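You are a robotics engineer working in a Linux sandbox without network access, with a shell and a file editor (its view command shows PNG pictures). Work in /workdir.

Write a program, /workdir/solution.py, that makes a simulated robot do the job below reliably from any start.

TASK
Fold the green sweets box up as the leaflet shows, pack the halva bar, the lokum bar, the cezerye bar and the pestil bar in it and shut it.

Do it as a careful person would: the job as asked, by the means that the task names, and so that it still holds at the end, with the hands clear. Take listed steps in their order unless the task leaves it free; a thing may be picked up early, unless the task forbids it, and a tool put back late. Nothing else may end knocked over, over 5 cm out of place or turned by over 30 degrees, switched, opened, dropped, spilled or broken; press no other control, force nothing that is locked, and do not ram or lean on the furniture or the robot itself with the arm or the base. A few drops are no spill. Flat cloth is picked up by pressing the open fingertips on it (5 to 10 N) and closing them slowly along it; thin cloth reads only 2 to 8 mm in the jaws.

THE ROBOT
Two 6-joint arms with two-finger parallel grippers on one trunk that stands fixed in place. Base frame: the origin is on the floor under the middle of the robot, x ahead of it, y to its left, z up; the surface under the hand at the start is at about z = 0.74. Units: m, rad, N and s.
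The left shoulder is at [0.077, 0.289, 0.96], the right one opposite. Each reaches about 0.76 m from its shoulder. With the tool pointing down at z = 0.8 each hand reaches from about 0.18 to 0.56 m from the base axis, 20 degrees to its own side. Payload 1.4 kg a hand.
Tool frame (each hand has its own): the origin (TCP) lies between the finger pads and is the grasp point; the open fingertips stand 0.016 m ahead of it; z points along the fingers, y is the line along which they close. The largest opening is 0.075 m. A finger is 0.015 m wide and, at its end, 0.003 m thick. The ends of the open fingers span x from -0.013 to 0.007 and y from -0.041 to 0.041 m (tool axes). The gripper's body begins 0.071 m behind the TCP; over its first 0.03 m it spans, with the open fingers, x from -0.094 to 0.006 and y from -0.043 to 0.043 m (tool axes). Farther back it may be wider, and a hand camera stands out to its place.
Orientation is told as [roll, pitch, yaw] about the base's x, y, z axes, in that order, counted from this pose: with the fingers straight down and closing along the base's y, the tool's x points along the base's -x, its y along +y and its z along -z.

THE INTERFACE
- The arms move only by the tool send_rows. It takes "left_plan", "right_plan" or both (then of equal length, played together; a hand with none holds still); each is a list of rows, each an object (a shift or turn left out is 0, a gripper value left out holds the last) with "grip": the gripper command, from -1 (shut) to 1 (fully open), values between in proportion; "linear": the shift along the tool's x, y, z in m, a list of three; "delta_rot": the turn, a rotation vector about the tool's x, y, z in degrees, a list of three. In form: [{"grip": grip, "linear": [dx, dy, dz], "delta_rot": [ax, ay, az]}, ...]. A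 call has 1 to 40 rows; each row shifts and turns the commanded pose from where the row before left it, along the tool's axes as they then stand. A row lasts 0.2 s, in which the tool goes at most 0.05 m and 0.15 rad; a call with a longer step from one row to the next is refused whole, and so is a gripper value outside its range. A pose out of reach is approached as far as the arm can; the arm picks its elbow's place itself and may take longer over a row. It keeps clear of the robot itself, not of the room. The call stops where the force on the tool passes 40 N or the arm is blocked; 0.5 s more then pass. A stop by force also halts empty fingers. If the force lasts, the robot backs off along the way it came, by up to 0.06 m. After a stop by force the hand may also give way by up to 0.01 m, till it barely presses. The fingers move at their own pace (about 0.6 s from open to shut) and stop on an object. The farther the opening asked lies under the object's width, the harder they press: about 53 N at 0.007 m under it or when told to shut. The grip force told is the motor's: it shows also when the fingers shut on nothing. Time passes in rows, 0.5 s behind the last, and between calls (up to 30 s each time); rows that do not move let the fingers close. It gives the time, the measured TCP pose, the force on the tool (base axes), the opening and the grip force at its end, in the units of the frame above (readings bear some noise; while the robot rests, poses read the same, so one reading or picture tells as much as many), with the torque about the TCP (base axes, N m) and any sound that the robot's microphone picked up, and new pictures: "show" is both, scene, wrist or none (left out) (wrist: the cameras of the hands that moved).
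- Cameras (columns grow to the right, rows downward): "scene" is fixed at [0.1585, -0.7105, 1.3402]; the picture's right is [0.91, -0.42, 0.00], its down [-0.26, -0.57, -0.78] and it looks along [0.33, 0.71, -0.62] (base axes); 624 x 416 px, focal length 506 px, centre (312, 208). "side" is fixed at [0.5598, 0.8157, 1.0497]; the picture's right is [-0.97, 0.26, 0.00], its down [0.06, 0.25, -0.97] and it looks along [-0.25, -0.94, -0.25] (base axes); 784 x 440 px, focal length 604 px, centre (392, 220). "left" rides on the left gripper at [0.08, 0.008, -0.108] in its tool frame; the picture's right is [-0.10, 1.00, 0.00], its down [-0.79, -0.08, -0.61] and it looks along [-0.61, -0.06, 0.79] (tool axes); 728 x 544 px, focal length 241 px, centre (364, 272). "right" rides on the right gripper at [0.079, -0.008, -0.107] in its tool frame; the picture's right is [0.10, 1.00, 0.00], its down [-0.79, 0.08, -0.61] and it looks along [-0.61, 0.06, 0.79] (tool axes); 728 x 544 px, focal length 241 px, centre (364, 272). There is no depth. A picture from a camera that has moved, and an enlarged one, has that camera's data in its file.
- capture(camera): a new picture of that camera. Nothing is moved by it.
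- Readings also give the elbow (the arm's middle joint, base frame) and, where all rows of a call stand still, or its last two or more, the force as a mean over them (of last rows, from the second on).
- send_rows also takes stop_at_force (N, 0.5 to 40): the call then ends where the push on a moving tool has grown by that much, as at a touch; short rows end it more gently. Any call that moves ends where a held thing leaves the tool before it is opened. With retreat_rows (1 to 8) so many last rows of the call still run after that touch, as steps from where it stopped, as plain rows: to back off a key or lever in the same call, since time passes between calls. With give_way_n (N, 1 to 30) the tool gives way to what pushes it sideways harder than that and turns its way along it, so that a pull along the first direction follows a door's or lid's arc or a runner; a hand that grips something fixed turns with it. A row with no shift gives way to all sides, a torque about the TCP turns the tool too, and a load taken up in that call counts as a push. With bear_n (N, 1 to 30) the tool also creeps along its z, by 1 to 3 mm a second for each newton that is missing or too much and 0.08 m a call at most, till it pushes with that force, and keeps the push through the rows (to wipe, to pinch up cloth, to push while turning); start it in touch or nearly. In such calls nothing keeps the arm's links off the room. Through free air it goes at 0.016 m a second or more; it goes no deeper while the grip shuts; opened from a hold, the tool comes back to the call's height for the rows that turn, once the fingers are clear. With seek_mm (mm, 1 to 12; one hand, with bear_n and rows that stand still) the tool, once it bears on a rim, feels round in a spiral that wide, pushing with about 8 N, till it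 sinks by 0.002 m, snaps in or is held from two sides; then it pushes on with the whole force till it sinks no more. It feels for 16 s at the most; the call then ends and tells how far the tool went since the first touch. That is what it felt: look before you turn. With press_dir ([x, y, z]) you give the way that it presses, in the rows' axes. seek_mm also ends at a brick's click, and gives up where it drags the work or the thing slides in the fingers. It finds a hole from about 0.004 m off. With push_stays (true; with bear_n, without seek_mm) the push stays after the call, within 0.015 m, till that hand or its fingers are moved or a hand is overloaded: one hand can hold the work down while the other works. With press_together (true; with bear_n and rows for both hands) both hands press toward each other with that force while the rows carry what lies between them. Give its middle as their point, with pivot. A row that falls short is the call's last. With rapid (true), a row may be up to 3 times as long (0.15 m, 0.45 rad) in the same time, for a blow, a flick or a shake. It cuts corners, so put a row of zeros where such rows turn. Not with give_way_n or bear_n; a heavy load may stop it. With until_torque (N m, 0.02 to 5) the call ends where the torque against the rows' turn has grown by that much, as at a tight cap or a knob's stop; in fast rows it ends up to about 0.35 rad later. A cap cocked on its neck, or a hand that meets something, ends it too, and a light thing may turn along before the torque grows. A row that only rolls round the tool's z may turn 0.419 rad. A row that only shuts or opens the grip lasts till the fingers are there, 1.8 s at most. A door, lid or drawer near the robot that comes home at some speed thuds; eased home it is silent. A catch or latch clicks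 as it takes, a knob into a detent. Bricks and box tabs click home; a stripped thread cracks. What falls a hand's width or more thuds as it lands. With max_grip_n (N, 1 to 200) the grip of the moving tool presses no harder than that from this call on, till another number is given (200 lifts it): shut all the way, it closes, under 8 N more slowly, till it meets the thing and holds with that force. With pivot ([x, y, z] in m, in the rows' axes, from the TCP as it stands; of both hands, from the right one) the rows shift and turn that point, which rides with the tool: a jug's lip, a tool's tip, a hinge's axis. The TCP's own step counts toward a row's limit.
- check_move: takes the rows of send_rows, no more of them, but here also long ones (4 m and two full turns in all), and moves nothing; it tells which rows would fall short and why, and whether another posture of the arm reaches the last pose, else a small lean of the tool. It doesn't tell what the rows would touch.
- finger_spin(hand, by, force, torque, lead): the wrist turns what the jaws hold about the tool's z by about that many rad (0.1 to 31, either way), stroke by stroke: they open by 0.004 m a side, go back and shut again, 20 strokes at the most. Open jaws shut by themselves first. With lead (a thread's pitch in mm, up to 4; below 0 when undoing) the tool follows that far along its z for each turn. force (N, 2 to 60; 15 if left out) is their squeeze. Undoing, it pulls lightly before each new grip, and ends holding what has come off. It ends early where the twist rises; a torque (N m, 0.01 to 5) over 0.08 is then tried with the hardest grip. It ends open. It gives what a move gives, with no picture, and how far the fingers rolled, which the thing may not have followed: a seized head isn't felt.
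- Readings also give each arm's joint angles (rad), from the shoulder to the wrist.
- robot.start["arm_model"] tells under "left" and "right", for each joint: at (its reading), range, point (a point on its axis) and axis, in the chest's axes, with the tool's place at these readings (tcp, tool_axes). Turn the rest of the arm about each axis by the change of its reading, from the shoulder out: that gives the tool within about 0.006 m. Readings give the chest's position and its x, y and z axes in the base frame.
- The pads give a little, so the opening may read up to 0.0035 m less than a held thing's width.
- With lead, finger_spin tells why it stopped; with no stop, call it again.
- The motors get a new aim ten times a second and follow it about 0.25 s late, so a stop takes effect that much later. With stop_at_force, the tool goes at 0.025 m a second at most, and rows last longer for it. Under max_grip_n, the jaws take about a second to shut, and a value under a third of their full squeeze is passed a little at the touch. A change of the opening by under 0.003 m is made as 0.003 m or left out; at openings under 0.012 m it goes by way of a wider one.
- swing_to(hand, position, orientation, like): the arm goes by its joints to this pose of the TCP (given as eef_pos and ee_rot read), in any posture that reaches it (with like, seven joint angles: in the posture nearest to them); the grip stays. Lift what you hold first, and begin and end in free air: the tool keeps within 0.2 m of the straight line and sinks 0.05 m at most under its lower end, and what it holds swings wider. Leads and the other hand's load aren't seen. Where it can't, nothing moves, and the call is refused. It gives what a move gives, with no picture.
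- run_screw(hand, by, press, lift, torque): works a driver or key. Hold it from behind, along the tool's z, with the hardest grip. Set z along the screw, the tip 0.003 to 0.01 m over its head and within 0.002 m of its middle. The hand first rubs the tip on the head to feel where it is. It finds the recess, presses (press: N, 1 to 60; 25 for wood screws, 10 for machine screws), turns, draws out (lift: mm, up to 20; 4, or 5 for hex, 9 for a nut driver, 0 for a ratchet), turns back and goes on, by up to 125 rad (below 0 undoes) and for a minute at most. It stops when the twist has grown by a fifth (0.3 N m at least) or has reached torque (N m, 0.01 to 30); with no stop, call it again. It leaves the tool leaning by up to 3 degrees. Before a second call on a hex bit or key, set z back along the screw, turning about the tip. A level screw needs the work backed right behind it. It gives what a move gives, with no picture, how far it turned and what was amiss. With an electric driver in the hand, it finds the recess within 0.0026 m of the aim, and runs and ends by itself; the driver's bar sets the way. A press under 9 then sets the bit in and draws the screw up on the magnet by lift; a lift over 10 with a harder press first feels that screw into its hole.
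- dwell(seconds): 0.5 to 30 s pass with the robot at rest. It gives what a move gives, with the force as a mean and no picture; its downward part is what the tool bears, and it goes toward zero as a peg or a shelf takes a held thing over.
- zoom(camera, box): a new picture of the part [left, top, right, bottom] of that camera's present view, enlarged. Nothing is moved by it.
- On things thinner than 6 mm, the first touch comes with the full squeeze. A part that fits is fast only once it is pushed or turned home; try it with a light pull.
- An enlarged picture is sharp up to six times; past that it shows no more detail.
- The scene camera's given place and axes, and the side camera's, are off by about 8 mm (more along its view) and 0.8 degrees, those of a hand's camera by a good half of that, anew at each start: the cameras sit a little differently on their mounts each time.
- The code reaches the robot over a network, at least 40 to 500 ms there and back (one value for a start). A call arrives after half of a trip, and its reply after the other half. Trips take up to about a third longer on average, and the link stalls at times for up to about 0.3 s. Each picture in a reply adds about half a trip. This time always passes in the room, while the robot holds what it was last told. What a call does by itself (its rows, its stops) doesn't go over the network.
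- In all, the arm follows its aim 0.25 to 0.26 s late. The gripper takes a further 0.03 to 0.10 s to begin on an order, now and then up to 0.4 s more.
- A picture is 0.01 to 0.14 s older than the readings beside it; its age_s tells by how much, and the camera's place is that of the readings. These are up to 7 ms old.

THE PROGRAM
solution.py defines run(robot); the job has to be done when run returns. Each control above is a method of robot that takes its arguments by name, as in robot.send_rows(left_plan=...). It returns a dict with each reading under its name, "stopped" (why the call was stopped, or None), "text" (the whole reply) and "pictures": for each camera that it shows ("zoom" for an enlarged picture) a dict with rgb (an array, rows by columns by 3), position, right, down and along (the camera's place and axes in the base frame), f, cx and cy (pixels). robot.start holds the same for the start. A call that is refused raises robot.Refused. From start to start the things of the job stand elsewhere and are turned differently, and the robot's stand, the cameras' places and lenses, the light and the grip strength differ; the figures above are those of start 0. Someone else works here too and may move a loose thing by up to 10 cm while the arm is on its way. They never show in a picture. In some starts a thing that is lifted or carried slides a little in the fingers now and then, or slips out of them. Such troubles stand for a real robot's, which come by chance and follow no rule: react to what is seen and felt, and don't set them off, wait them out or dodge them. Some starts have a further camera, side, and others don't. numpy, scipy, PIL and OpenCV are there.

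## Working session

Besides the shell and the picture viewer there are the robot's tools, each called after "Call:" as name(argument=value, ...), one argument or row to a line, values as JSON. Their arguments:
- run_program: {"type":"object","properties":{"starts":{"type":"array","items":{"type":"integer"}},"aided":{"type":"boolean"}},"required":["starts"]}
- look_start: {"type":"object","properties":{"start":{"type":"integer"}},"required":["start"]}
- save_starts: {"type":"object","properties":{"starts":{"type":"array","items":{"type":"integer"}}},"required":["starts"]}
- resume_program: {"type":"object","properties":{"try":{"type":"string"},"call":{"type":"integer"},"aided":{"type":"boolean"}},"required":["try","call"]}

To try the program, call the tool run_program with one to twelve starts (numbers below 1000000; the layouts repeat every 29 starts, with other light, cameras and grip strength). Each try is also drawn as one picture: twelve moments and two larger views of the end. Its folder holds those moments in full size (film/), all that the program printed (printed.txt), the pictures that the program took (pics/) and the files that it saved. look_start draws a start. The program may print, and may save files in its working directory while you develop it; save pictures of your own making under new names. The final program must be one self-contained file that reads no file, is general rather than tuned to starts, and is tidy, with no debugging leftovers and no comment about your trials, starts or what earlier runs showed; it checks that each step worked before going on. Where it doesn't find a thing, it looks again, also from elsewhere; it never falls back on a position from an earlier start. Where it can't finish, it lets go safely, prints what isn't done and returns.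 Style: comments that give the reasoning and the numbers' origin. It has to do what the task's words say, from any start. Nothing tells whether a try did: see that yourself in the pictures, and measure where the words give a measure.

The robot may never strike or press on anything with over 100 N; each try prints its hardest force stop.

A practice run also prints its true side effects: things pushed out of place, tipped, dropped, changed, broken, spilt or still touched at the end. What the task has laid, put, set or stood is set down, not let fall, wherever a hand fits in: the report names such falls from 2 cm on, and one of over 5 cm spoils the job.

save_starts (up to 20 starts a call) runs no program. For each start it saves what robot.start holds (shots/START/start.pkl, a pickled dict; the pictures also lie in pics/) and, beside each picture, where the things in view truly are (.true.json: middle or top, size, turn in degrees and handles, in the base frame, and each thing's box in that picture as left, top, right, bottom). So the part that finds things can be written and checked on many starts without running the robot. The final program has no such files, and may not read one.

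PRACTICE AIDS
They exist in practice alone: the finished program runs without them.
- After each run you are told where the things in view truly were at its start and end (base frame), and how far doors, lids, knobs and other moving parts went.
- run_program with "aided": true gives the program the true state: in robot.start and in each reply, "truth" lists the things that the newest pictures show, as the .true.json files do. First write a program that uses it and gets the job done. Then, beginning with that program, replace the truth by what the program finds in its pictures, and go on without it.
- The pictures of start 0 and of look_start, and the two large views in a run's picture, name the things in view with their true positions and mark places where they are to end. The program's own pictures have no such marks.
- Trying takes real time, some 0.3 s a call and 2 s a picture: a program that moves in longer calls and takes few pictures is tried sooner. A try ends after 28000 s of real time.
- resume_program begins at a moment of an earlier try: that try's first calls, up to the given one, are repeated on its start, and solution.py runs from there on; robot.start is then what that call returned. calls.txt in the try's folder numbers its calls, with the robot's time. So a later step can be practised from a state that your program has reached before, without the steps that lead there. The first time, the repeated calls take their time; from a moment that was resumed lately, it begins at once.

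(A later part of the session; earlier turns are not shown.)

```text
truly, at the start (base frame, m): green sweets box middle [0.44, 0.028, 0.741], turned 2.0 degrees; halva bar middle [0.518, 0.425, 0.749], turned 56.0 degrees; green sweets box inside top [0.44, 0.03, 0.743], turned 2.0 degrees; lokum bar middle [0.415, 0.356, 0.749], turned -158.0 degrees; cezerye bar middle [0.44, -0.282, 0.749], turned 84.0 degrees; pestil bar middle [0.562, -0.302, 0.749], turned -83.0 degrees; green sweets box left lid wing middle [0.325, 0.2, 0.741], turned to 0.0 degrees (shut 90.0, open 0.0); green sweets box lid middle [0.434, 0.201, 0.741], turned to -0.0 degrees (shut 90.0, open 0.0); green sweets box left back ear middle [0.318, 0.112, 0.741], turned to 0.0 degrees (shut 90.0, open 0.0); green sweets box back wall middle [0.437, 0.117, 0.741], turned to -0.0 degrees (shut 90.0, open 0.0); green sweets box lid flap middle [0.431, 0.28, 0.741], turned to 0.0 degrees (shut 90.0, open 0.0); green sweets box left front ear middle [0.325, -0.068, 0.741], turned to -0.0 degrees (shut 90.0, open 0.0); green sweets box left side middle [0.321, 0.023, 0.741], turned to 0.0 degrees (shut 90.0, open 0.0); green sweets box right lid wing middle [0.542, 0.208, 0.741], turned to 0.0 degrees (shut 90.0, open 0.0); green sweets box inner wall middle [0.445, -0.113, 0.741], turned to 0.0 degrees (shut 90.0, open 0.0); green sweets box wall top middle [0.444, -0.087, 0.741], turned to -0.0 degrees (shut 90.0, open 0.0)
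truly, at the end (base frame, m): green sweets box middle [0.477, 0.009, 0.741], turned 16.0 degrees; green sweets box inside top [0.476, 0.011, 0.743], turned 16.0 degrees; cezerye bar middle [0.409, -0.011, 0.752], turned -78.0 degrees; pestil bar middle [0.454, 0.003, 0.752], turned 106.0 degrees; green sweets box back wall middle [0.458, 0.074, 0.764], turned to 87.2 degrees (shut 90.0, open 0.0); green sweets box right back ear middle [0.527, 0.09, 0.763], turned to 89.4 degrees (shut 90.0, open 0.0); green sweets box left side middle [0.384, -0.018, 0.764], turned to 89.7 degrees (shut 90.0, open 0.0); green sweets box left lid wing middle [0.387, -0.012, 0.769], turned to 89.5 degrees (shut 90.0, open 0.0); green sweets box lid middle [0.475, 0.016, 0.786], turned to 93.3 degrees (shut 90.0, open 0.0); green sweets box wall top middle [0.494, -0.052, 0.787], turned to 90.0 degrees (shut 90.0, open 0.0); green sweets box front wall middle [0.495, -0.055, 0.764], turned to 89.4 degrees (shut 90.0, open 0.0); green sweets box inner wall middle [0.493, -0.048, 0.764], turned to 89.1 degrees (shut 90.0, open 0.0); green sweets box lid flap middle [0.492, -0.044, 0.767], turned to 86.3 degrees (shut 90.0, open 0.0); green sweets box right lid wing middle [0.563, 0.039, 0.769], turned to 93.1 degrees (shut 90.0, open 0.0); green sweets box right side middle [0.569, 0.036, 0.764], turned to 91.4 degrees (shut 90.0, open 0.0); green sweets box right front ear middle [0.559, -0.033, 0.763], turned to 89.6 degrees (shut 90.0, open 0.0)
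truly, parts that move: green sweets box left lid wing turns from 90 (shut) to 0 (open) degrees: 0 at the start, 0 to 163.4 on the way, 89.5 at the end; green sweets box lid turns from 90 (shut) to 0 (open) degrees: -0 at the start, -0.4 to 94 on the way, 93.3 at the end; green sweets box left back ear turns from 90 (shut) to 0 (open) degrees: 0 at the start, -31.3 to 157.1 on the way, 89.4 at the end; green sweets box back wall turns from 90 (shut) to 0 (open) degrees: -0 at the start, -0.3 to 90.6 on the way, 87.2 at the end; green sweets box lid flap turns from 90 (shut) to 0 (open) degrees: 0 at the start, 0 to 140.3 on the way, 86.3 at the end; green sweets box left front ear turns from 90 (shut) to 0 (open) degrees: -0 at the start, -31.3 to 155.9 on the way, 89.6 at the end; green sweets box left side turns from 90 (shut) to 0 (open) degrees: 0 at the start, 0 to 144.4 on the way, 89.7 at the end; green sweets box right lid wing turns from 90 (shut) to 0 (open) degrees: 0 at the start, 0 to 164.6 on the way, 93.1 at the end
{'side- edge': 1, 'side-': 2, 'side+ edge': 2, 'side+': 1, 'fear+': 1, 'fear-': 1, 'bear+': 2, 'bear-': 1, 'side+ upright': 1, 'side- upright': 1, 'inner edge': 1, 'front': 1, 'roll': 1, 'flap edge': 2, 'flap': 1, 'wing+ edge': 1, 'wing+': 1, 'wing- edge': 2, 'wing-': 2, 'halva': 2, 'lokum': 1, 'cezerye': 1, 'pestil': 1, 'lift': 1, 'raise': 1, 'shut': 1}

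start 76: the program ran to its end; ended at 2041 s after 1251 calls; force stops 0; side effects: none; picture: runs/097_start76/film.png
truly, at the start (base frame, m): green sweets box middle [0.477, 0.039, 0.741], turned 6.0 degrees; halva bar middle [0.52, 0.463, 0.749], turned 97.0 degrees; green sweets box inside top [0.477, 0.04, 0.743], turned 6.0 degrees; lokum bar middle [0.456, 0.358, 0.749], turned -45.0 degrees; cezerye bar middle [0.442, -0.283, 0.749], turned -79.0 degrees; pestil bar middle [0.658, -0.283, 0.749], turned 36.0 degrees; green sweets box left front ear middle [0.368, -0.065, 0.741], turned to -0.0 degrees (shut 90.0, open 0.0); green sweets box left side middle [0.358, 0.027, 0.741], turned to 0.0 degrees (shut 90.0, open 0.0); green sweets box left lid wing middle [0.351, 0.203, 0.741], turned to 0.0 degrees (shut 90.0, open 0.0); green sweets box wall top middle [0.488, -0.076, 0.741], turned to -0.0 degrees (shut 90.0, open 0.0); green sweets box left back ear middle [0.349, 0.115, 0.741], turned to 0.0 degrees (shut 90.0, open 0.0); green sweets box front wall middle [0.486, -0.05, 0.741], turned to -0.0 degrees (shut 90.0, open 0.0); green sweets box inner wall middle [0.491, -0.101, 0.741], turned to 0.0 degrees (shut 90.0, open 0.0); green sweets box lid middle [0.459, 0.211, 0.741], turned to -0.0 degrees (shut 90.0, open 0.0); green sweets box lid flap middle [0.451, 0.29, 0.741], turned to 0.0 degrees (shut 90.0, open 0.0); green sweets box back wall middle [0.468, 0.127, 0.741], turned to -0.0 degrees (shut 90.0, open 0.0)
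truly, at the end (base frame, m): green sweets box middle [0.452, 0.065, 0.741], turned -172.0 degrees; halva bar middle [0.392, 0.05, 0.752], turned 97.0 degrees; green sweets box inside top [0.452, 0.064, 0.743], turned -172.0 degrees; lokum bar middle [0.435, 0.054, 0.752], turned 99.0 degrees; cezerye bar middle [0.476, 0.062, 0.759], turned -82.0 degrees; pestil bar middle [0.658, -0.283, 0.749], turned 36.0 degrees; green sweets box right front ear middle [0.376, 0.119, 0.764], turned to 89.6 degrees (shut 90.0, open 0.0); green sweets box wall top middle [0.443, 0.128, 0.787], turned to 86.5 degrees (shut 90.0, open 0.0); green sweets box right lid wing middle [0.384, -0.121, 0.758], turned to 90.0 degrees (shut 90.0, open 0.0); green sweets box front wall middle [0.443, 0.132, 0.764], turned to 89.4 degrees (shut 90.0, open 0.0); green sweets box inner wall middle [0.444, 0.124, 0.765], turned to 92.6 degrees (shut 90.0, open 0.0); green sweets box lid flap middle [0.484, -0.173, 0.759], turned to 70.0 degrees (shut 90.0, open 0.0); green sweets box right side middle [0.356, 0.052, 0.764], turned to 89.3 degrees (shut 90.0, open 0.0); green sweets box left front ear middle [0.511, 0.137, 0.764], turned to 89.6 degrees (shut 90.0, open 0.0); green sweets box lid middle [0.475, -0.106, 0.742], turned to 0.0 degrees (shut 90.0, open 0.0); green sweets box right back ear middle [0.39, -0.008, 0.764], turned to 88.1 degrees (shut 90.0, open 0.0)
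truly, parts that move: green sweets box left front ear turns from 90 (shut) to 0 (open) degrees: -0 at the start, -25 to 155.5 on the way, 89.6 at the end; green sweets box left side turns from 90 (shut) to 0 (open) degrees: 0 at the start, 0 to 141.8 on the way, 89.4 at the end; green sweets box left lid wing turns from 90 (shut) to 0 (open) degrees: 0 at the start, 0 to 163.5 on the way, 94 at the end; green sweets box wall top turns from 90 (shut) to 0 (open) degrees: -0 at the start, -0 to 91.4 on the way, 86.5 at the end; green sweets box left back ear turns from 90 (shut) to 0 (open) degrees: 0 at the start, -25 to 158.6 on the way, 89.4 at the end; green sweets box front wall turns from 90 (shut) to 0 (open) degrees: -0 at the start, -0.1 to 90.7 on the way, 89.4 at the end; green sweets box inner wall turns from 90 (shut) to 0 (open) degrees: 0 at the start, 0 to 126.4 on the way, 92.6 at the end; green sweets box lid turns from 90 (shut) to 0 (open) degrees: -0 at the start, -0.1 to 0.1 on the way, 0 at the end
{'side- edge': 1, 'side-': 2, 'side+ edge': 1, 'side+': 1, 'fear+': 1, 'fear-': 1, 'bear+': 1, 'bear-': 1, 'side+ upright': 1, 'side- upright': 1, 'inner edge': 1, 'front': 1, 'roll': 1, 'flap edge': 2, 'flap': 1, 'wing+ edge': 2, 'wing+': 1, 'wing- edge': 1, 'wing-': 3, 'halva': 1, 'lokum': 1, 'cezerye': 6}
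```

```bash
cd /workdir; cp -r dev dev_old_0800; for s in 59 61 62 63 64 66 69 70 71 73 74 76; do grep "STEP end" runs/097_start$s/log.txt; done; python3 dev/st.py 097_start62,097_start76 'halva|lokum|cezerye|pestil' | cut -c1-330
```

```text
STEP end call 1244 t 1984 real 2910 cpu 282
STEP end call 1926 t 2703 real 4040 cpu 495
STEP end call 1165 t 1882 real 2683 cpu 314
STEP end call 1229 t 1984 real 2981 cpu 326
STEP end call 1228 t 1783 real 2701 cpu 275
STEP end call 850 t 1315 real 2070 cpu 269
STEP end call 970 t 1492 real 2384 cpu 221
STEP end call 1172 t 1908 real 2906 cpu 267
STEP end call 1196 t 1852 real 2767 cpu 237
STEP end call 1243 t 1898 real 2949 cpu 352
STEP end call 1280 t 2005 real 2958 cpu 282
STEP end call 1249 t 2040 real 2893 cpu 296
== 097_start62
900 halva #1: l0.98 <PACK halva 60 left -16 0 0 0.068> <near [14,-9,0] -2 0.77> <grip 31.9 5.5> <grip 31.9 5.2> <laid [[57,51],[58,-34]] 0.81> > 
930 lokum #1: l1.06 <PACK lokum 20 left -32 0 0 0.068> <near [-2,-10,0] -3 0.85> <grip 31.9 5.4> <grip 31.9 5.8> <laid [[20,37],[19,-48]] 0.86> > 
960 cezerye #1: r0.58 <PACK cezerye -20 right 0 0 -14 0.068> <near [-21,-10,0] -3 0.66> <grip 34.6 6.5> STOP <TROUBLE the cezerye bar is not in the jaws> > 
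983 cezerye #2: <bar cezerye [223,-372] 0.3> <bar cezerye [224,-370] 0.27> <bar cezerye [219,-365] 0.55> r0.62 <PACK cezerye -20 right 0 0 -14 0.068> <near [-4,-3,0] -1 0.65> <grip 34.6 6.4> STOP <TROUBLE the cezerye bar is not in the jaws> > 
1025 cezerye #3: <bar cezerye [224,-371] 0.39> <bar cezerye [225,-370] 0.26> <bar cezerye [218,-368] 0.55> r0.55 <PACK cezerye -20 right 0 0 14 0.068> <near [-3,-0,0] -3 0.65> <grip 34.4 5.5> STOP <TROUBLE the cezerye bar is not in the jaws> > 
1066 cezerye #4: <bar cezerye [220,-369] 0.43> r0.58 <PACK cezerye -20 right 0 0 -14 0.068> <near [-5,2,0] -3 0.64> <grip 34.4 8.4> STOP <TROUBLE the cezerye bar is not in the jaws> > 
1094 cezerye #5: <bar cezerye [221,-369] 0.4> <bar cezerye [222,-368] 0.29> <bar cezerye [217,-366] 0.57> r1.15 <PACK cezerye -20 right 0 0 14 0.068> <near [-2,-2,0] -3 0.6> <grip 34.4 7.2> STOP <TROUBLE the cezerye bar is not in the jaws> > 
1135 cezerye #6: <bar cezerye [219,-368] 0.43> r0.69 <PACK cezerye -20 right 0 0 14 0.068> <near [-4,2,0] -3 0.62> <grip 34.9 4.6> STOP <TROUBLE the cezerye bar is not in the jaws> <GIVE UP the step "cezerye" has failed again and again> > 
== 097_start76
941 halva #1: l0.98 <PACK halva 60 left 16 0 0 0.068> <near [-1,5,0] 0 0.88> <grip 31.9 6.5> <grip 31.8 7.1> <laid [[56,46],[56,-39]] 0.8> > 
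983 lokum #1: l1.17 <PACK lokum 20 left -16 0 0 0.068> <near [-2,4,0] 0 0.95> <grip 31.9 6.8> <grip 31.9 6.6> <laid [[17,47],[17,-38]] 0.85> > 
1013 cezerye #1: r1.12 <PACK cezerye -20 right -24 0 0 0.068> <near [11,-1,0] 1 0.56> <grip 31.9 4.9> STOP <TROUBLE the cezerye bar is not in the jaws> > wing- 89
1038 cezerye #2: <bar cezerye [448,-181] 0.54> r1.16 <PACK cezerye -20 right -24 0 0 0.068> <near [-2,2,0] 1 0.48> <grip 18.9 6.9> <grip 18.9 6.1> <laid [[-18,-22],[-20,63]] 0.53> > 
1070 cezerye #3: S l1.11 l0.97 <PACK cezerye -60 left 0 0 0 0.068> <near [23,6,0] 82 0.56> <TROUBLE the cezerye bar has moved> >  !wing- 88/94
1109 cezerye #4: <bar cezerye [461,94] 0.36> <bar cezerye [452,58] 0.37> <bar cezerye [452,82] 0.36> <bar cezerye [457,67] 0.43> S l1.03 r1.08 <PACK cezerye -20 right -32 0 0 0.068> <near [44,-15,0] -85 0.61> <TROUBLE the cezerye bar has moved> > bear+ 86 flap 78 wing- 100 !flap 78/70
1173 cezerye #5: <bar cezerye [500,12] 0.43> S r1.26 l0.87 <PACK cezerye -20 left -16 0 0 0.068> <near [-22,36,0] 2 0.54> <TROUBLE the cezerye bar has moved> > wing- 87 !flap 77/70
1205 cezerye #6: <bar cezerye [505,48] 0.33> <bar cezerye [499,26] 0.45> S r1.31 l0.91 <PACK cezerye -60 left -16 0 0 0.068> <near [-15,43,0] -2 0.58> <TROUBLE the cezerye bar has moved> <GIVE UP the step "cezerye" has failed again and again> >  !flap 77/70
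```

View /workdir/runs/097_start63/film.png

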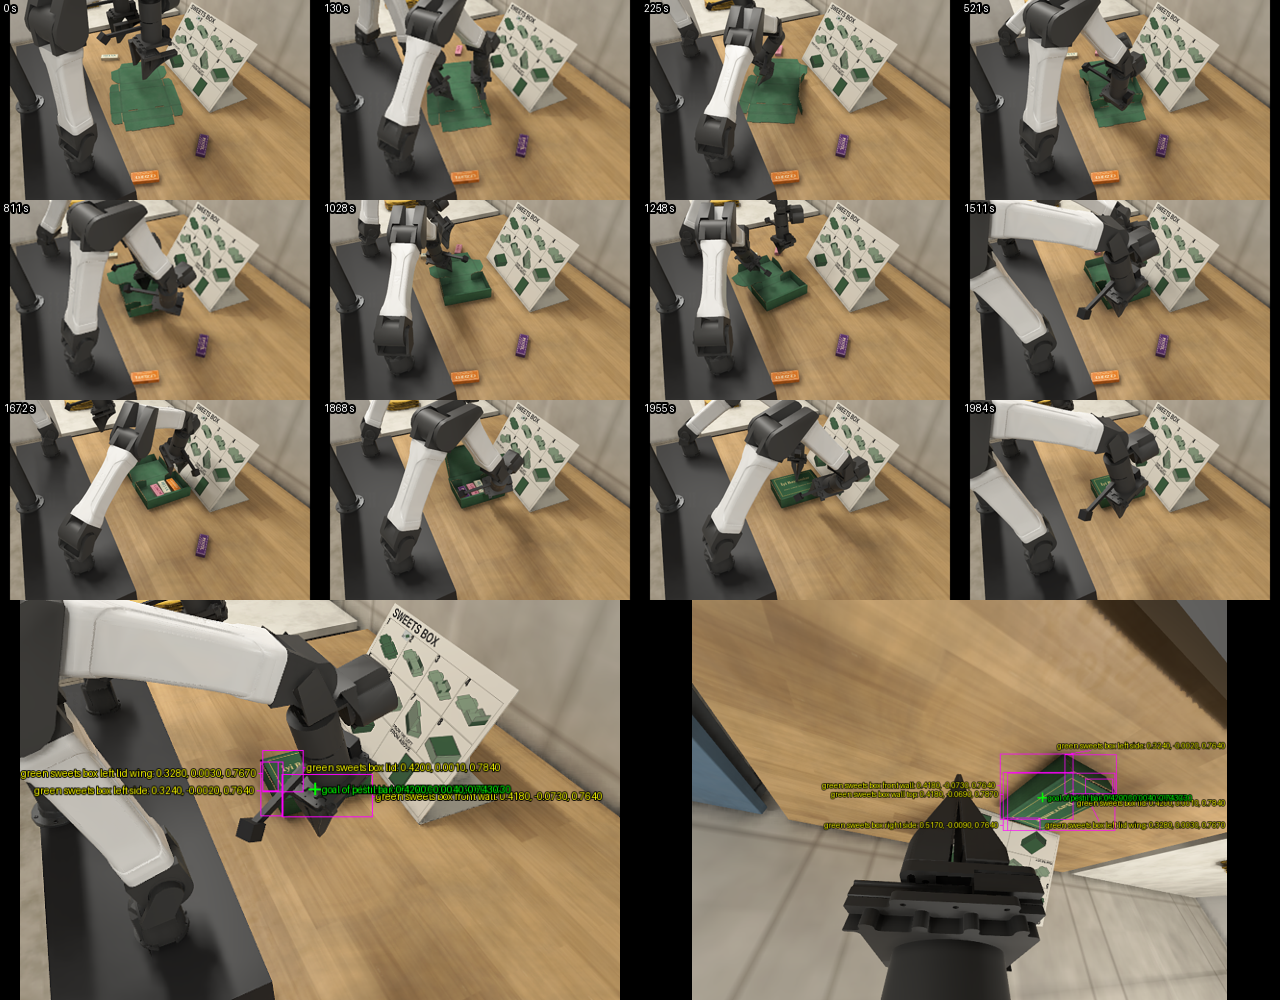

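```bash
cd /workdir; ls dev; cat dev/mk.sh; wc -l dev/*.py | tail -50; cat dev/full.py; cat dev/base.py
```

```text
base.py
cal20.pkl
core.py
dbg.py
e1.py
e10.py
e11.py
e12.py
e13.py
e14.py
e15.py
e16.py
e17.py
e18.py
e19.py
e2.py
e20.py
e21.py
e22.py
e23.py
e24.py
e25.py
e26.py
e27.py
e28.py
e29.py
e3.py
e30.py
e31.py
e32.py
e33.py
e34.py
e35.py
e36.py
e37.py
e38.py
e39.py
e4.py
e40.py
e41.py
e42.py
e43.py
e44.py
e45.py
e46.py
e47.py
e48.py
e49.py
e5.py
e50.py
e51.py
e52.py
e53.py
e54.py
e55.py
e56.py
e57.py
e58.py
e59.py
e6.py
e7.py
e8.py
e9.py
eye.py
f1.py
f2.py
f3.py
f4.py
f5.py
feas.py
fold.py
full.py
job.py
kin.py
last.sh
lay.pkl
lay.py
lg.sh
lk.py
mk.sh
model.py
mont.py
off.py
oldfit.py
outl.py
plan.py
probe.pkl
probe2.pkl
rect.py
sc.py
sc2.py
sc3.py
see.py
sl.sh
st.py
t1.py
t10.py
t11.py
t12.py
t2.py
t3.py
t4.py
t5.py
t6.py
t7.py
t8.py
t9.py
tr.py
tr2.py
tv.py
x.py
#!/bin/bash
cd /workdir; cat dev/base.py dev/model.py dev/kin.py dev/core.py dev/plan.py dev/eye.py dev/see.py dev/fold.py dev/job.py dev/dbg.py dev/x.py "$@" > /workdir/solution.py
    31 dev/e56.py
    22 dev/e57.py
     9 dev/e58.py
    11 dev/e59.py
    18 dev/e6.py
    26 dev/e7.py
    38 dev/e8.py
    35 dev/e9.py
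    41 dev/eye.py
    10 dev/f1.py
    18 dev/f2.py
    13 dev/f3.py
     9 dev/f4.py
     9 dev/f5.py
    39 dev/feas.py
   528 dev/fold.py
     7 dev/full.py
   448 dev/job.py
   115 dev/kin.py
    14 dev/lay.py
    33 dev/lk.py
   203 dev/model.py
    14 dev/mont.py
    53 dev/off.py
    52 dev/oldfit.py
    22 dev/outl.py
   246 dev/plan.py
    24 dev/rect.py
    25 dev/sc.py
    30 dev/sc2.py
    21 dev/sc3.py
   242 dev/see.py
    23 dev/st.py
    14 dev/t1.py
    18 dev/t10.py
    15 dev/t11.py
    19 dev/t12.py
    16 dev/t2.py
    12 dev/t3.py
    44 dev/t4.py
    11 dev/t5.py
    28 dev/t6.py
    20 dev/t7.py
    19 dev/t8.py
    24 dev/t9.py
    13 dev/tr.py
    12 dev/tr2.py
    15 dev/tv.py
    85 dev/x.py
  3989 total
MOST_TRIES=6
def run2(robot):
    W=World(Counted(robot))
    try:
        survey(W); work(W); note('DONE')
    except Trouble as e: note('GIVE UP',e)
    clear_hands(W); save(W,'end'); peek(W); print(dict(W.tries))
import numpy as np, cv2, time, pickle, itertools, re, copy
from collections import Counter
from functools import partial
from types import SimpleNamespace
from scipy.spatial.transform import Rotation as Rot
from scipy.sparse.csgraph import dijkstra
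RNG = np.random.default_rng(0)
R0=np.diag([-1.,1.,-1.])
def rot_of(rpy): return Rot.from_euler('xyz',rpy).as_matrix()@R0
def rpy_of(R): return Rot.from_matrix(R@R0).as_euler('xyz')
def rv(v): return Rot.from_rotvec(v).as_matrix()
def lg(R): return Rot.from_matrix(R).as_rotvec()
def Rz(d): return rv([0,0,np.radians(d)])
def Ry(d): return rv([0,np.radians(d),0])
def Rx(d): return rv([np.radians(d),0,0])
def apply(R, v): return (R @ np.asarray(v)[..., None])[..., 0]
```

```bash
cd /workdir; cat dev/job.py
```

```text
# ---------------------------------------------------------------- doing a stroke
def observe(W, *tries):
    """Look with all cameras after a stroke. `tries` are the crease angles that it may have left, the likeliest first."""
    W.free.update(*tries)
    W.loosen(0.004, 1.5, [7 if any(n in t for t in tries) else 2 for n in HINGES])
    views = look(W, W.cameras, tries or ({},))
    note('  now', mm(W.box.pos[:2], 0), round(W.box.yaw), ' '.join(f'{k} {v:.0f}' for k, v in W.box.ang.items() if abs(v) > 2))
    return views

def approach(W, stroke, spots=(), may_slide=True, **options):
    """Bring the hands to a stroke, look once more and go up to the card. Gives the hand, the variant and its steps."""
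    h, i = get_ready(W, stroke, spots, may_slide)
    look_again(W, h)
    steps = stroke.steps(W.box, i)
    move(W, h, steps[:2], **options)
    settle(W, h, steps[1])
    return h, i, steps

def back_off(W, h):
    """Leave whatever the fingers touch: let it go, then up and back along them."""
    hand = W.hands[h]
    here = hand.key()
    if hand.load is NO_LOAD and hand.width > 0.002:
        here.opening = min(hand.width + 0.012, OPEN)
    else:
        here.opening = hand.opening
    for key in here.off(0), here.off(0.012 * UP), here.off(0.03 * UP - 0.02 * here.R[:, 2]):
        move(W, h, [key])

def perform(W, stroke, spots=(), may_slide=True, **options):
    """Do a stroke, or as much of it as will go. Gives the last step that was reached."""
    h, _, steps = approach(W, stroke, spots, may_slide, **options)
    hand, part = W.hands[h], []
    for key, after in zip(steps[2:-2], steps[3:]):
        part.append(key)
        if key.least or after is steps[-2] or (key.into is None) != (after.into is None):
            if not (move if key.into is None else partial(drive, snaps=True))(W, h, part, **options) or hand.width < key.least:
                note('BAIL', mm(hand.width))
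                p, R = hand.true()
                back_off(W, h)
                return min(part, key=lambda k: np.linalg.norm(k.p - p) + 0.1 * np.linalg.norm(k.R - R))
            part = []
    if not move(W, h, steps[-2:], **options):
        back_off(W, h)
    return steps[-1]

# ---------------------------------------------------------------- folding
def floor_spots(xs, ys):
    return [(x, y, 1.5) for y in ys for x in xs]
# Where the other hand may hold the box down.
MIDDLE = floor_spots((0, 35, -35), (0,)) + floor_spots((0,), (30, -30)) + floor_spots((60, -60), (20, -20))
REAR = floor_spots((0, 35, -35), (40, 55, 20))
LID = floor_spots((0, 30, -30), (150, 170, 130))
WINGS = floor_spots((0, 30, -30), (185, 165))
RIM = [(x, -65, 46.4) for x in (0, 30, -30, 60, -60)]

# For each panel that starts flat on the table: points of its cut edge to lift it by, and the bearing of that edge.
EDGES = {'inner': ([(x, -159.9) for x in (0, 15, -15)], -90), 'flap': ([(x, 271) for x in (0, 30, -30, 55, -55)], 90)}
# For each panel that is folded by pushing: where to push, how far, where to hold, and the forces that carry and crush it.
BENDS = {'flap': ([(x, 262) for x in (0, 30, -30, 55, -55)], 130, LID, 4, 0)}
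for t, s in SIDES:
    EDGES['side' + t] = [(s * 141.5, y) for y in (0, 25, -25, 45, -45)], 90 - 90 * s
    EDGES['wing' + t] = [(s * 129.1, y) for y in (185, 170, 200)], 90 - 90 * s
    BENDS['side' + t] = [(s * 131, 0)], 143, floor_spots((0, -s * 30, s * 25, -s * 60), (0, 12, -12)), 4, 24
    BENDS['wing' + t] = [(s * 120, y) for y in (185, 170, 200)], 160, WINGS, 4, 0
    BENDS['fear' + t] = [(s * 113, -110)], 158, MIDDLE, 0, 0
    BENDS['bear' + t] = [(s * 113, 105)], 158, MIDDLE, 0, 0

def lies_flat(W, name):
    """Whether a panel's edge is too low for a fingertip to get under it. One that won't come higher is tried all the same."""
    stubborn = W.tries[name + ' edge'] >= 2 * (W.tries['front' if name == 'inner' else name] + 1)
    return name in EDGES and W.box.local(W.box.at(*EDGES[name][0][0], 0, name))[2] < (5.5 if stubborn else 7.2)

def scoop(W, name):
    # The front's cut edge is two creases away from the finger that presses, and these share the bend.
    shares, rise = ({'top': 0.55, 'inner': 0.45}, 64) if name == 'inner' else ({name: 1}, 52)
    perform(W, scoop_stroke(W.box, shares, name, *EDGES[name], rise), max_grip_n=16)
    observe(W, *[{n: W.box.ang[n] + share * kept for n, share in shares.items()} for kept in (17, 0, 8, 28)])

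def bend_stroke(box, name):
    spots, peak, _, carry, crush = BENDS[name]
    there = [*np.linspace(box.ang[name], peak, int((peak - box.ang[name]) / 8) + 2), peak, peak]
    back = np.linspace(peak, keeps(peak) - 3, 4)[1:]
    return push_stroke(box, name, spots, *([{name: a} for a in part] for part in (there, back)), carry, crush)

def bend(W, name):
    """Fold a panel far past the right angle, so that it is near that when it has sprung back."""
    before, kept = W.box.ang[name], keeps(BENDS[name][1]) + 3 * (BENDS[name][4] > 0)
    perform(W, bend_stroke(W.box, name), BENDS[name][2])
    def state(a):
        # A side that is crushed flat has its ears bent back by the panels that lie beside it.
        ears = [n for n in EARS if PANELS[n]['parent'] == name and W.box.ang[n] < 20]
        return {name: a, **{n: min(W.box.ang[n], np.interp(a, (79, 87), (0, -33))) for n in ears}}
    observe(W, *map(state, [kept, *np.arange(kept - 6, min(before, kept - 6) - 12, -13)]))

def straighten(W, name):
    """A crease keeps some degrees of the way it was last moved, so a side that was pushed outward is pinched upright once more."""
    perform(W, slide_stroke(W.box, np.zeros((1, 3)), name), max_grip_n=10)
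    observe(W, {name: W.box.ang[name] + 4})

def raise_front(W):
    start = np.array([W.box.ang[n] for n in ROLL])
    def state(a):
        give = np.interp(a - start[0], (0, 12, 40, 92), (0, 11, 25, 36))
        return dict(zip(ROLL, (a, start[1] + 0.55 * give, start[2] + 0.45 * give)))
    there = [state(a) for a in (*np.linspace(start[0], max(24, start[0]), 7), *np.linspace(max(24, start[0]), 94, 11)[1:], 94)]
    back = [state(80), state(65), state(50), dict(zip(ROLL, (45, start[1] + 5, start[2])))]
    perform(W, push_stroke(W.box, 'inner', [(x, -134) for x in (0, 20, -20)], there, back, 4.0, touching=ROLL), MIDDLE)
    observe(W, *[dict(zip(ROLL, (front, max(start[1], top), max(start[2], inner)))) for front in (38, 24, 10) for top, inner in ((38, 0), (14, 30))])

LOCKED = {'front': 89.3, 'top': 90.5, 'inner': 89, 'side+': 89.5, 'side-': 89.5, 'fear+': 90, 'fear-': 90}
SPRUNG = [dict(zip(ROLL, a)) for a in ((52, 25, 62), (52, 56, 50), (52, 55, 30), (46, 38, 15), (42, 33, 4))]
def roll(W):
    stroke, before = roll_stroke(W.box), W.clicks
    h, i, _ = approach(W, stroke, REAR, max_grip_n=25)
    parts, part = stroke.parts(W.box, i), None
    W.pin({'fear+': 89, 'fear-': 89})
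    def do(part):
        for key in parts[part]:
            move(W, h, [key])
        note('  ', part, mm(W.hands[h].width))
    if drive(W, h, parts['push']):
        do('pinch')
        # The double wall is 10 mm thick.
        part = 'press' if W.hands[h].width < 0.0135 else 'unbend'
        do(part)
        do('leave')
    else:
        back_off(W, h)
    note('CLICKS', W.clicks - before)
    observe(W, *([LOCKED] + SPRUNG if W.clicks > before else SPRUNG + [LOCKED]))

def seat(W):
    perform(W, seat_stroke(W.box))
    observe(W, LOCKED, *SPRUNG)

# ---------------------------------------------------------------- packing
PLACES = (-60, -20, 20, 60)      # across the box: four bars of 32 mm leave 8 mm for each finger

def seek(W, name):
    """Find a bar anew, from where the hands are or from above."""
    for place in None, (28, 0.3, 0.3), (0, 0.3, 0.3), (0, 0.27, 0.15):
        if place:
            overview(W, *place)
        find_bars(W, observe(W), [name])
        if name in W.things:
            return
    raise Trouble(f'the {name} bar was not found')

def picks(W, name, bar):
    """For each hand the ease of all variants of taking a bar, and the jaws' opening for it."""
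    # Wide jaws forgive more; narrow ones fit in where the bar lies close to something.
    for opening in 0.068, 0.044:
        pick = pick_stroke(W.box, name, bar, opening)
        limit = {h: np.zeros(len(pick.cost)) for h in HANDS}
        for worth, h, i in sum((pick.rate(W, h, W.box, most=400) for h in HANDS), []):
            limit[h][i] = worth + pick.cost[i]
        if max(map(max, limit.values())) > 0.3:
            break
    return limit, opening

def rated(W, put, limit):
    """The worth of the best variant that suits both a pick and a put, with its hand and number."""
    put.limit = limit
    return pair(W, put, W.box, ())[:3]

def halfway(W, name, limit, put):
    """A put on a free part of the table from which a bar can be taken on to the box, and the worth of the harder move."""
    bar, best = W.things[name][0], (-9, None)
    others = [b for n, b in W.things.items() if n != name] + [block(W.box.at(0, 100), (0.13, 0.172, 0.05), W.box.R)]
    spots = bar + RNG.normal(0, 0.09, (400, 3)) * [1, 1, 0] + [0.7 * (0.38 - bar[0]), 0, 0]
    free = np.min([block_gap(spots, 0, b) for b in others], 0) > 0.07
    for spot in [p for p in spots[free] if cv2.pointPolygonTest(W.table, p[:2].tolist(), False) > 0][:25]:
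        yaw = RNG.uniform(-90, 90)
        first = put_stroke(W.box, W.box.local(spot), yaw - W.box.yaw - 90)
        worth = rated(W, first, limit)[0]
        if worth > best[0]:
            worth = min(worth, rated(W, put, picks(W, name, block(spot, BAR, Rz(yaw)))[0])[0])
            best = max(best, (worth, first), key=lambda o: o[0])
        if best[0] > 0.5:
            break
    return best

def pack(W, name):
    if name not in W.things:
        seek(W, name)
    limit, opening = picks(W, name, W.things[name])
    puts = {x: put_stroke(W.box, (x, 3, 11)) for x in PLACES if x not in W.packed.values()}
    # Far places are filled first, while there is still a choice.
    x = max(puts, key=lambda x: min(rated(W, puts[x], limit)[0], 0.6) + W.box.at(x, 0)[0])
    put = puts[x]
    worth, h, i, _ = choose(W, put)
    if worth < 0.25:
        better, first = halfway(W, name, limit, put)
        if better > worth + 0.15:
            x, put, (worth, h, i) = None, first, rated(W, first, limit)
    if h is None:
        make_room(W, name)
        raise Trouble(f'the {name} bar is out of reach')
    note('PACK', name, x, h, BAR_SIDE[i], BAR_ASKEW[i], BAR_TILT[i], opening)
    let_go(W, other(h))
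    park(W, other(h), sweep(W, h, put.steps(W.box, i)))
    carry(W, h, i, name, opening, put)
    check_bar(W, h, name, x)

def make_room(W, name):
    """Slide the box away from a bar."""
    outline = W.box.frames()
    outline = outline[1][E_PANEL] + apply(outline[0][E_PANEL], E_POINT) - W.box.pos
    def gap(d):
        return min(block_gap(W.box.pos + [*d[:2], 0] + outline @ Rz(d[2]).T, 0, W.things[name]).min(), 0.1) - 0.2 * np.hypot(*d[:2])
    for d in sorted(RNG.normal(0, 1, (60, 3)) * [0.04, 0.06, 20], key=gap, reverse=True):
        if slide_path(W, d) is not None and pair(W, slide_stroke(W.box, slide_path(W, d)), W.box, ())[0] > 0.4:
            return slide(W, d)

def carry(W, h, i, name, opening, put):
    hand, bar = W.hands[h], W.things[name]
    top = pick_stroke(W.box, name, bar, opening).steps(W.box, i)[0]
    travel(W, h, (top.p, top.R), opening)
    # The bar is taken as the hand's own camera sees it, and only if it is still there.
    seen, match = find_bar(name, snap(W, [h]), bar[0][:2], (0.05, 0.05), taken_by(W, name))
    turn = (np.degrees(lg(seen[1] @ bar[1].T)[2]) + 90) % 180 - 90
    note('  near', mm(seen[0] - bar[0], 0), round(turn), round(float(match), 2))
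    if match < 0.42 or np.linalg.norm(seen[0] - bar[0]) > 0.025 or abs(turn) > 20:
        del W.things[name]
        raise Trouble(f'the {name} bar has moved')
    pick = pick_stroke(W.box, name, block(seen[0], BAR, Rz(turn) @ bar[1]), opening).steps(W.box, i)
    for key in pick[1:3]:
        move(W, h, [key])
        settle(W, h, key)
    # Sweets keep a dent from about 7 N on.
    W.play({}, {h: 0.0}, rest=8, max_grip_n=6)
    note('  grip', mm(hand.width), W.last[h + '_grip_force'])
    del W.things[name]
    def keep_hold(went=True):
        # A bar reads 32 mm across, or 19 mm if it has come to stand on its edge.
        if not (went and 0.014 < hand.width < 0.037):
            hand.load = NO_LOAD
            back_off(W, h)
            raise Trouble(f'the {name} bar is not in the jaws')
    keep_hold()
    keep_hold(move(W, h, pick[4:]))
    hand.load = np.c_[GRASP + np.outer(np.array([-0.03, 0, 0.03]) - BAR_ALONG[i], BAR_AXES[i][0]), [0.021] * 3]
    try:
        top = put.steps(W.box, i)[0]
        travel(W, h, (top.p, top.R), hand.width)
        look_again(W, h)
    except Trouble:
        keep_hold(not W.slipped)
        travel(W, h, (pick[-1].p, pick[-1].R), hand.width)
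        set_down(W, h, pick[4], pick[3], pick[2:0:-1])
        raise
    note('  grip', mm(hand.width), W.last[h + '_grip_force'])
    steps = put.steps(W.box, i)
    keep_hold(move(W, h, steps[1:3]))
    settle(W, h, steps[2])
    keep_hold()
    set_down(W, h, steps[3], steps[4], steps[5:])

def set_down(W, h, above, down, away):
    move(W, h, [above])
    settle(W, h, above)
    move(W, h, [down.plus(-2 * UP)])
    W.hands[h].load = NO_LOAD
    W.play({}, {h: away[0].opening})
    move(W, h, away[1:])

def check_bar(W, h, name, x):
    """See where a bar has come to lie; it is packed if it is at its place `x` in the box."""
    views = observe(W)
    bar, match = find_bar(name, views, W.hands[h].tip()[:2], (0.06, 0.06), taken_by(W, name))
    W.things.pop(name, None)
    ends = W.box.local(bar[0] + np.outer((-1, 1), BAR[0] * bar[1][:, 0]))
    note('  laid', np.round(ends[:, :2]).tolist(), round(float(match), 2))
    if x is not None and match > 0.3 and np.all(np.abs(ends[:, :2] - (x, 3)) < (14, 58)):
        W.packed[name] = x
    elif match > 0.42:
        W.things[name] = bar

# ---------------------------------------------------------------- shutting
def lift_lid(W):
    perform(W, lift_stroke(W.box, 78), RIM, max_grip_n=8)
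    observe(W, *[{'back': back, 'lid': lid} for back, lid in ((19, 8), (29, 5), (10, 7), (0, 0))])

def raise_stroke(box):
    total = box.ang['back'] + box.ang['lid']
    there = [lid_over(box, t) for t in np.linspace(total, 135, int((135 - total) / 8) + 2)]
    back = [{'back': b, 'lid': l} for b, l in ((80, 38), (66, 30), (54, 22), (45, 16))]
    return push_stroke(box, 'lid', [(x, 220) for x in (0, 25, -25)], there, back, touching=('flap',))

def raise_lid(W):
    """Pushed over from behind, the lid stays steep enough for a finger to reach its middle."""
    perform(W, raise_stroke(W.box), RIM)
    observe(W, *[{'back': back, 'lid': lid} for back, lid in ((47, 20), (47, 8), (35, 12), (24, 8), (14, 7))])

LAST_DEGREES = (146, 151, *TUCKING[3:], 170, 173, 176, 180)
def shut_stroke(box):
    total = box.ang['back'] + box.ang['lid']
    totals = [*np.linspace(total, 140, int(abs(140 - total) / 8) + 2), *LAST_DEGREES]
    stroke = push_stroke(box, 'lid', [(x, 168) for x in (0, 25, -25)], [lid_over(box, t) for t in totals], [])
    stroke.held, stroke.helper = stroke.held - len(LAST_DEGREES), tuck_stroke(box)
    return stroke

def tuck(W, h, lid, flap):
    """Hand h brings the lid down through the steps `lid` while the other one goes through `flap`."""
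    hand, g = W.hands[h], other(h)
    def lid_against(total, force, most=7):
        # The finger on the lid takes the other's push, and presses enough for friction to carry that.
        key = lid[total].plus(-force * (W.box.R[:, 1] + 0.7 * UP))
        key.into = lid[total].into
        drive(W, h, [key], most, keep=True)
    drive(W, h, [lid[151], lid[155]])
    for key in flap[:2]:
        move(W, g, [key])
        settle(W, g, key)
    for total, key in zip(TUCKING, flap[2:]):
        move(W, g, [key])
        # A flap that has landed on the wall buckles from about 9 N.
        lid_against(total, key.push[:3] @ W.box.R[:, 1], 5)
    note('  tucked lag', mm(W.box.R.T @ (lid[167].p + lid[167].R @ TIP - hand.tip()), 0), np.round(hand.push[:3], 1)); peek(W)
    for total, key in zip((170, 173, 176, 180), flap[-4:]):
        lid_against(total, 0)
        move(W, g, [key])

SHUT = {'back': 88, 'lid': 91, 'flap': 88}
def shut(W):
    """One hand pushes the lid over and down. The other holds the box at first, and then tucks the flap in."""
    stroke, was = shut_stroke(W.box), dict(W.box.ang)
    h, i, steps = approach(W, stroke, RIM)
    hand, g, n = W.hands[h], other(h), len(steps) - 2 - len(LAST_DEGREES)
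    try:
        if not drive(W, h, steps[2:n + 1]):
            raise Trouble('the lid got away')
        W.box = W.box.with_(steps[n].box.ang)
        let_go(W, g)
        for worth, _, k in stroke.helper.rate(W, g, W.box, mate=sweep(W, h, steps[n:-5]))[:40:8]:
            first = stroke.helper.steps(W.box, k)[0]
            way = find_way(W, g, (first.p, first.R), 0.0)
            if way is not None:
                break
        else:
            raise Trouble('no way to the flap')
        note('TUCK', round(worth, 2), k)
        follow_way(W, g, way, 0.0)
        W.loosen(0.008, 3)
        observe(W, {'back': 90, 'lid': 54, 'flap': was['flap']}, {'back': 84, 'lid': 54})
        # The finger lies on the lid, so whatever gap the two seem to have is an error that stays.
        p, R = hand.true()
        gap = ((p + SHUT_EDGES @ R.T - W.box.at(0, 170, -1.5, 'lid')) @ normal(W.box, 'lid')).min()
        note('MISS', mm(gap))
        lid = dict(zip(LAST_DEGREES, stroke.steps(W.box, i)[n:]))
        for key in lid.values():
            key.p = key.p - np.clip(gap, -0.006, 0.006) * key.into
        tuck(W, h, lid, tuck_stroke(W.box).steps(W.box, k))
        W.loosen(0.008, 3)
        observe(W, SHUT, {'back': 90, 'lid': 85, 'flap': 45}); peek(W)
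        if W.box.ang['flap'] < 65:
            raise Trouble('the flap is outside')
        down = hand.key()
        down.opening = 0.0
        move(W, h, [down.off(0).plus(-f * UP) for f in (3, 1)])
        move(W, h, [down.off(z * UP) for z in (0.004, 0.008, 0.015, 0.03, 0.07)])
    except Trouble as trouble:
        note('TROUBLE', trouble)
        # The finger gives way to the lid as it springs back.
        let_go(W, g)
        move(W, h, [key.off(0) for key in steps[n:n - 7:-1]])
        back_off(W, h)
    W.loosen(0.01, 4)
    observe(W, SHUT, *[{'back': b, 'lid': l, 'flap': f} for b, l, f in ((55, 54, was['flap']), (75, 58, 50), (52, 36, was['flap']), (88, 70, was['flap']), (47, 20, was['flap']))])

# ---------------------------------------------------------------- the job
def next_step(W):
    """The first thing that is still to be done, in the leaflet's order: its name and how to do it. None at the end."""
    box, angle = W.box, W.box.ang
    def short(name, wanted):
        """A crease that won't keep its angle after two tries is left at a little less."""
        return angle[name] < wanted - 2 * max(W.tries[name] - 1, 0)
    def fold(name):
        return (name + ' edge', partial(scoop, W, name)) if lies_flat(W, name) else (name, partial(bend, W, name))
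    def ease_of(name):
        lifted = box.with_({name: max(angle[name], 14)})
        return pair(W, bend_stroke(lifted, name), lifted, MIDDLE)[0] + 0.3 * (not lies_flat(W, name))
    if min(angle['front'], (angle['top'] + angle['inner']) / 2) < 80:
        # Once its ears are in, a side can't be pushed past upright any more.
        sides = ['side' + t for t, _ in SIDES if short('side' + t, 81 if max(angle['fear' + t], angle['bear' + t]) < 40 else 60)]
        if sides:
            return fold(max(sides, key=ease_of) if len(sides) > 1 else sides[0])
        # An ear that stands out by more than 6 degrees jams the wall that has to rise past it.
        for name in EARS:
            if name in W.free and short(name, 84) or W.tries[name] == 0:
                return fold(name)
        for name in 'side+', 'side-':
            if angle[name] < 80 and W.tries[name + ' upright'] <= W.tries['roll'] // 2:
                return name + ' upright', partial(straighten, W, name)
        if lies_flat(W, 'inner'):
            return fold('inner')
        return ('front', partial(raise_front, W)) if short('front', 28) else ('roll', partial(roll, W))
    if (W.clicks < 2 or angle['top'] < 81) and W.tries['seat'] < 2:
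        return 'seat', partial(seat, W)
    W.pin(LOCKED)
    over = angle['back'] + angle['lid']
    if over < 12:
        for name, wanted in ('bear+', 85), ('bear-', 85), ('flap', 55), ('wing+', 85), ('wing-', 85):
            if short(name, wanted):
                return fold(name)
        for name in BARS:
            if name not in W.packed:
                return name, partial(pack, W, name)
        return 'lift', partial(lift_lid, W)
    if over < 50:
        return 'raise', partial(raise_lid, W)
    return ('shut', partial(shut, W)) if over < 172 else None

def clear_hands(W):
    """Take both hands off the box and back; one that is hemmed in waits for the other."""
    waiting = list(HANDS)
    for h in HANDS:
        let_go(W, h)
    for turn in range(4):
        for h in waiting[:]:
            try:
                if turn > 1:
                    back_off(W, h)
                park(W, h)
                waiting.remove(h)
            except Trouble:
                pass

MOST_TRIES = 9
def work(W):
    step = next_step(W)
    while step:
        name, action = step
        if W.tries[name] == MOST_TRIES:
            raise Trouble(f'the step "{name}" has failed again and again')
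        W.whim = 0.03 * min(W.tries[name], 4)
        W.tries[name] += 1
        begun(W, name)
        try:
            action()
        except Trouble as trouble:
            note('TROUBLE', trouble)
            clear_hands(W)
            W.loosen(0.006, 2, 5)
            observe(W)
        step = next_step(W)
```

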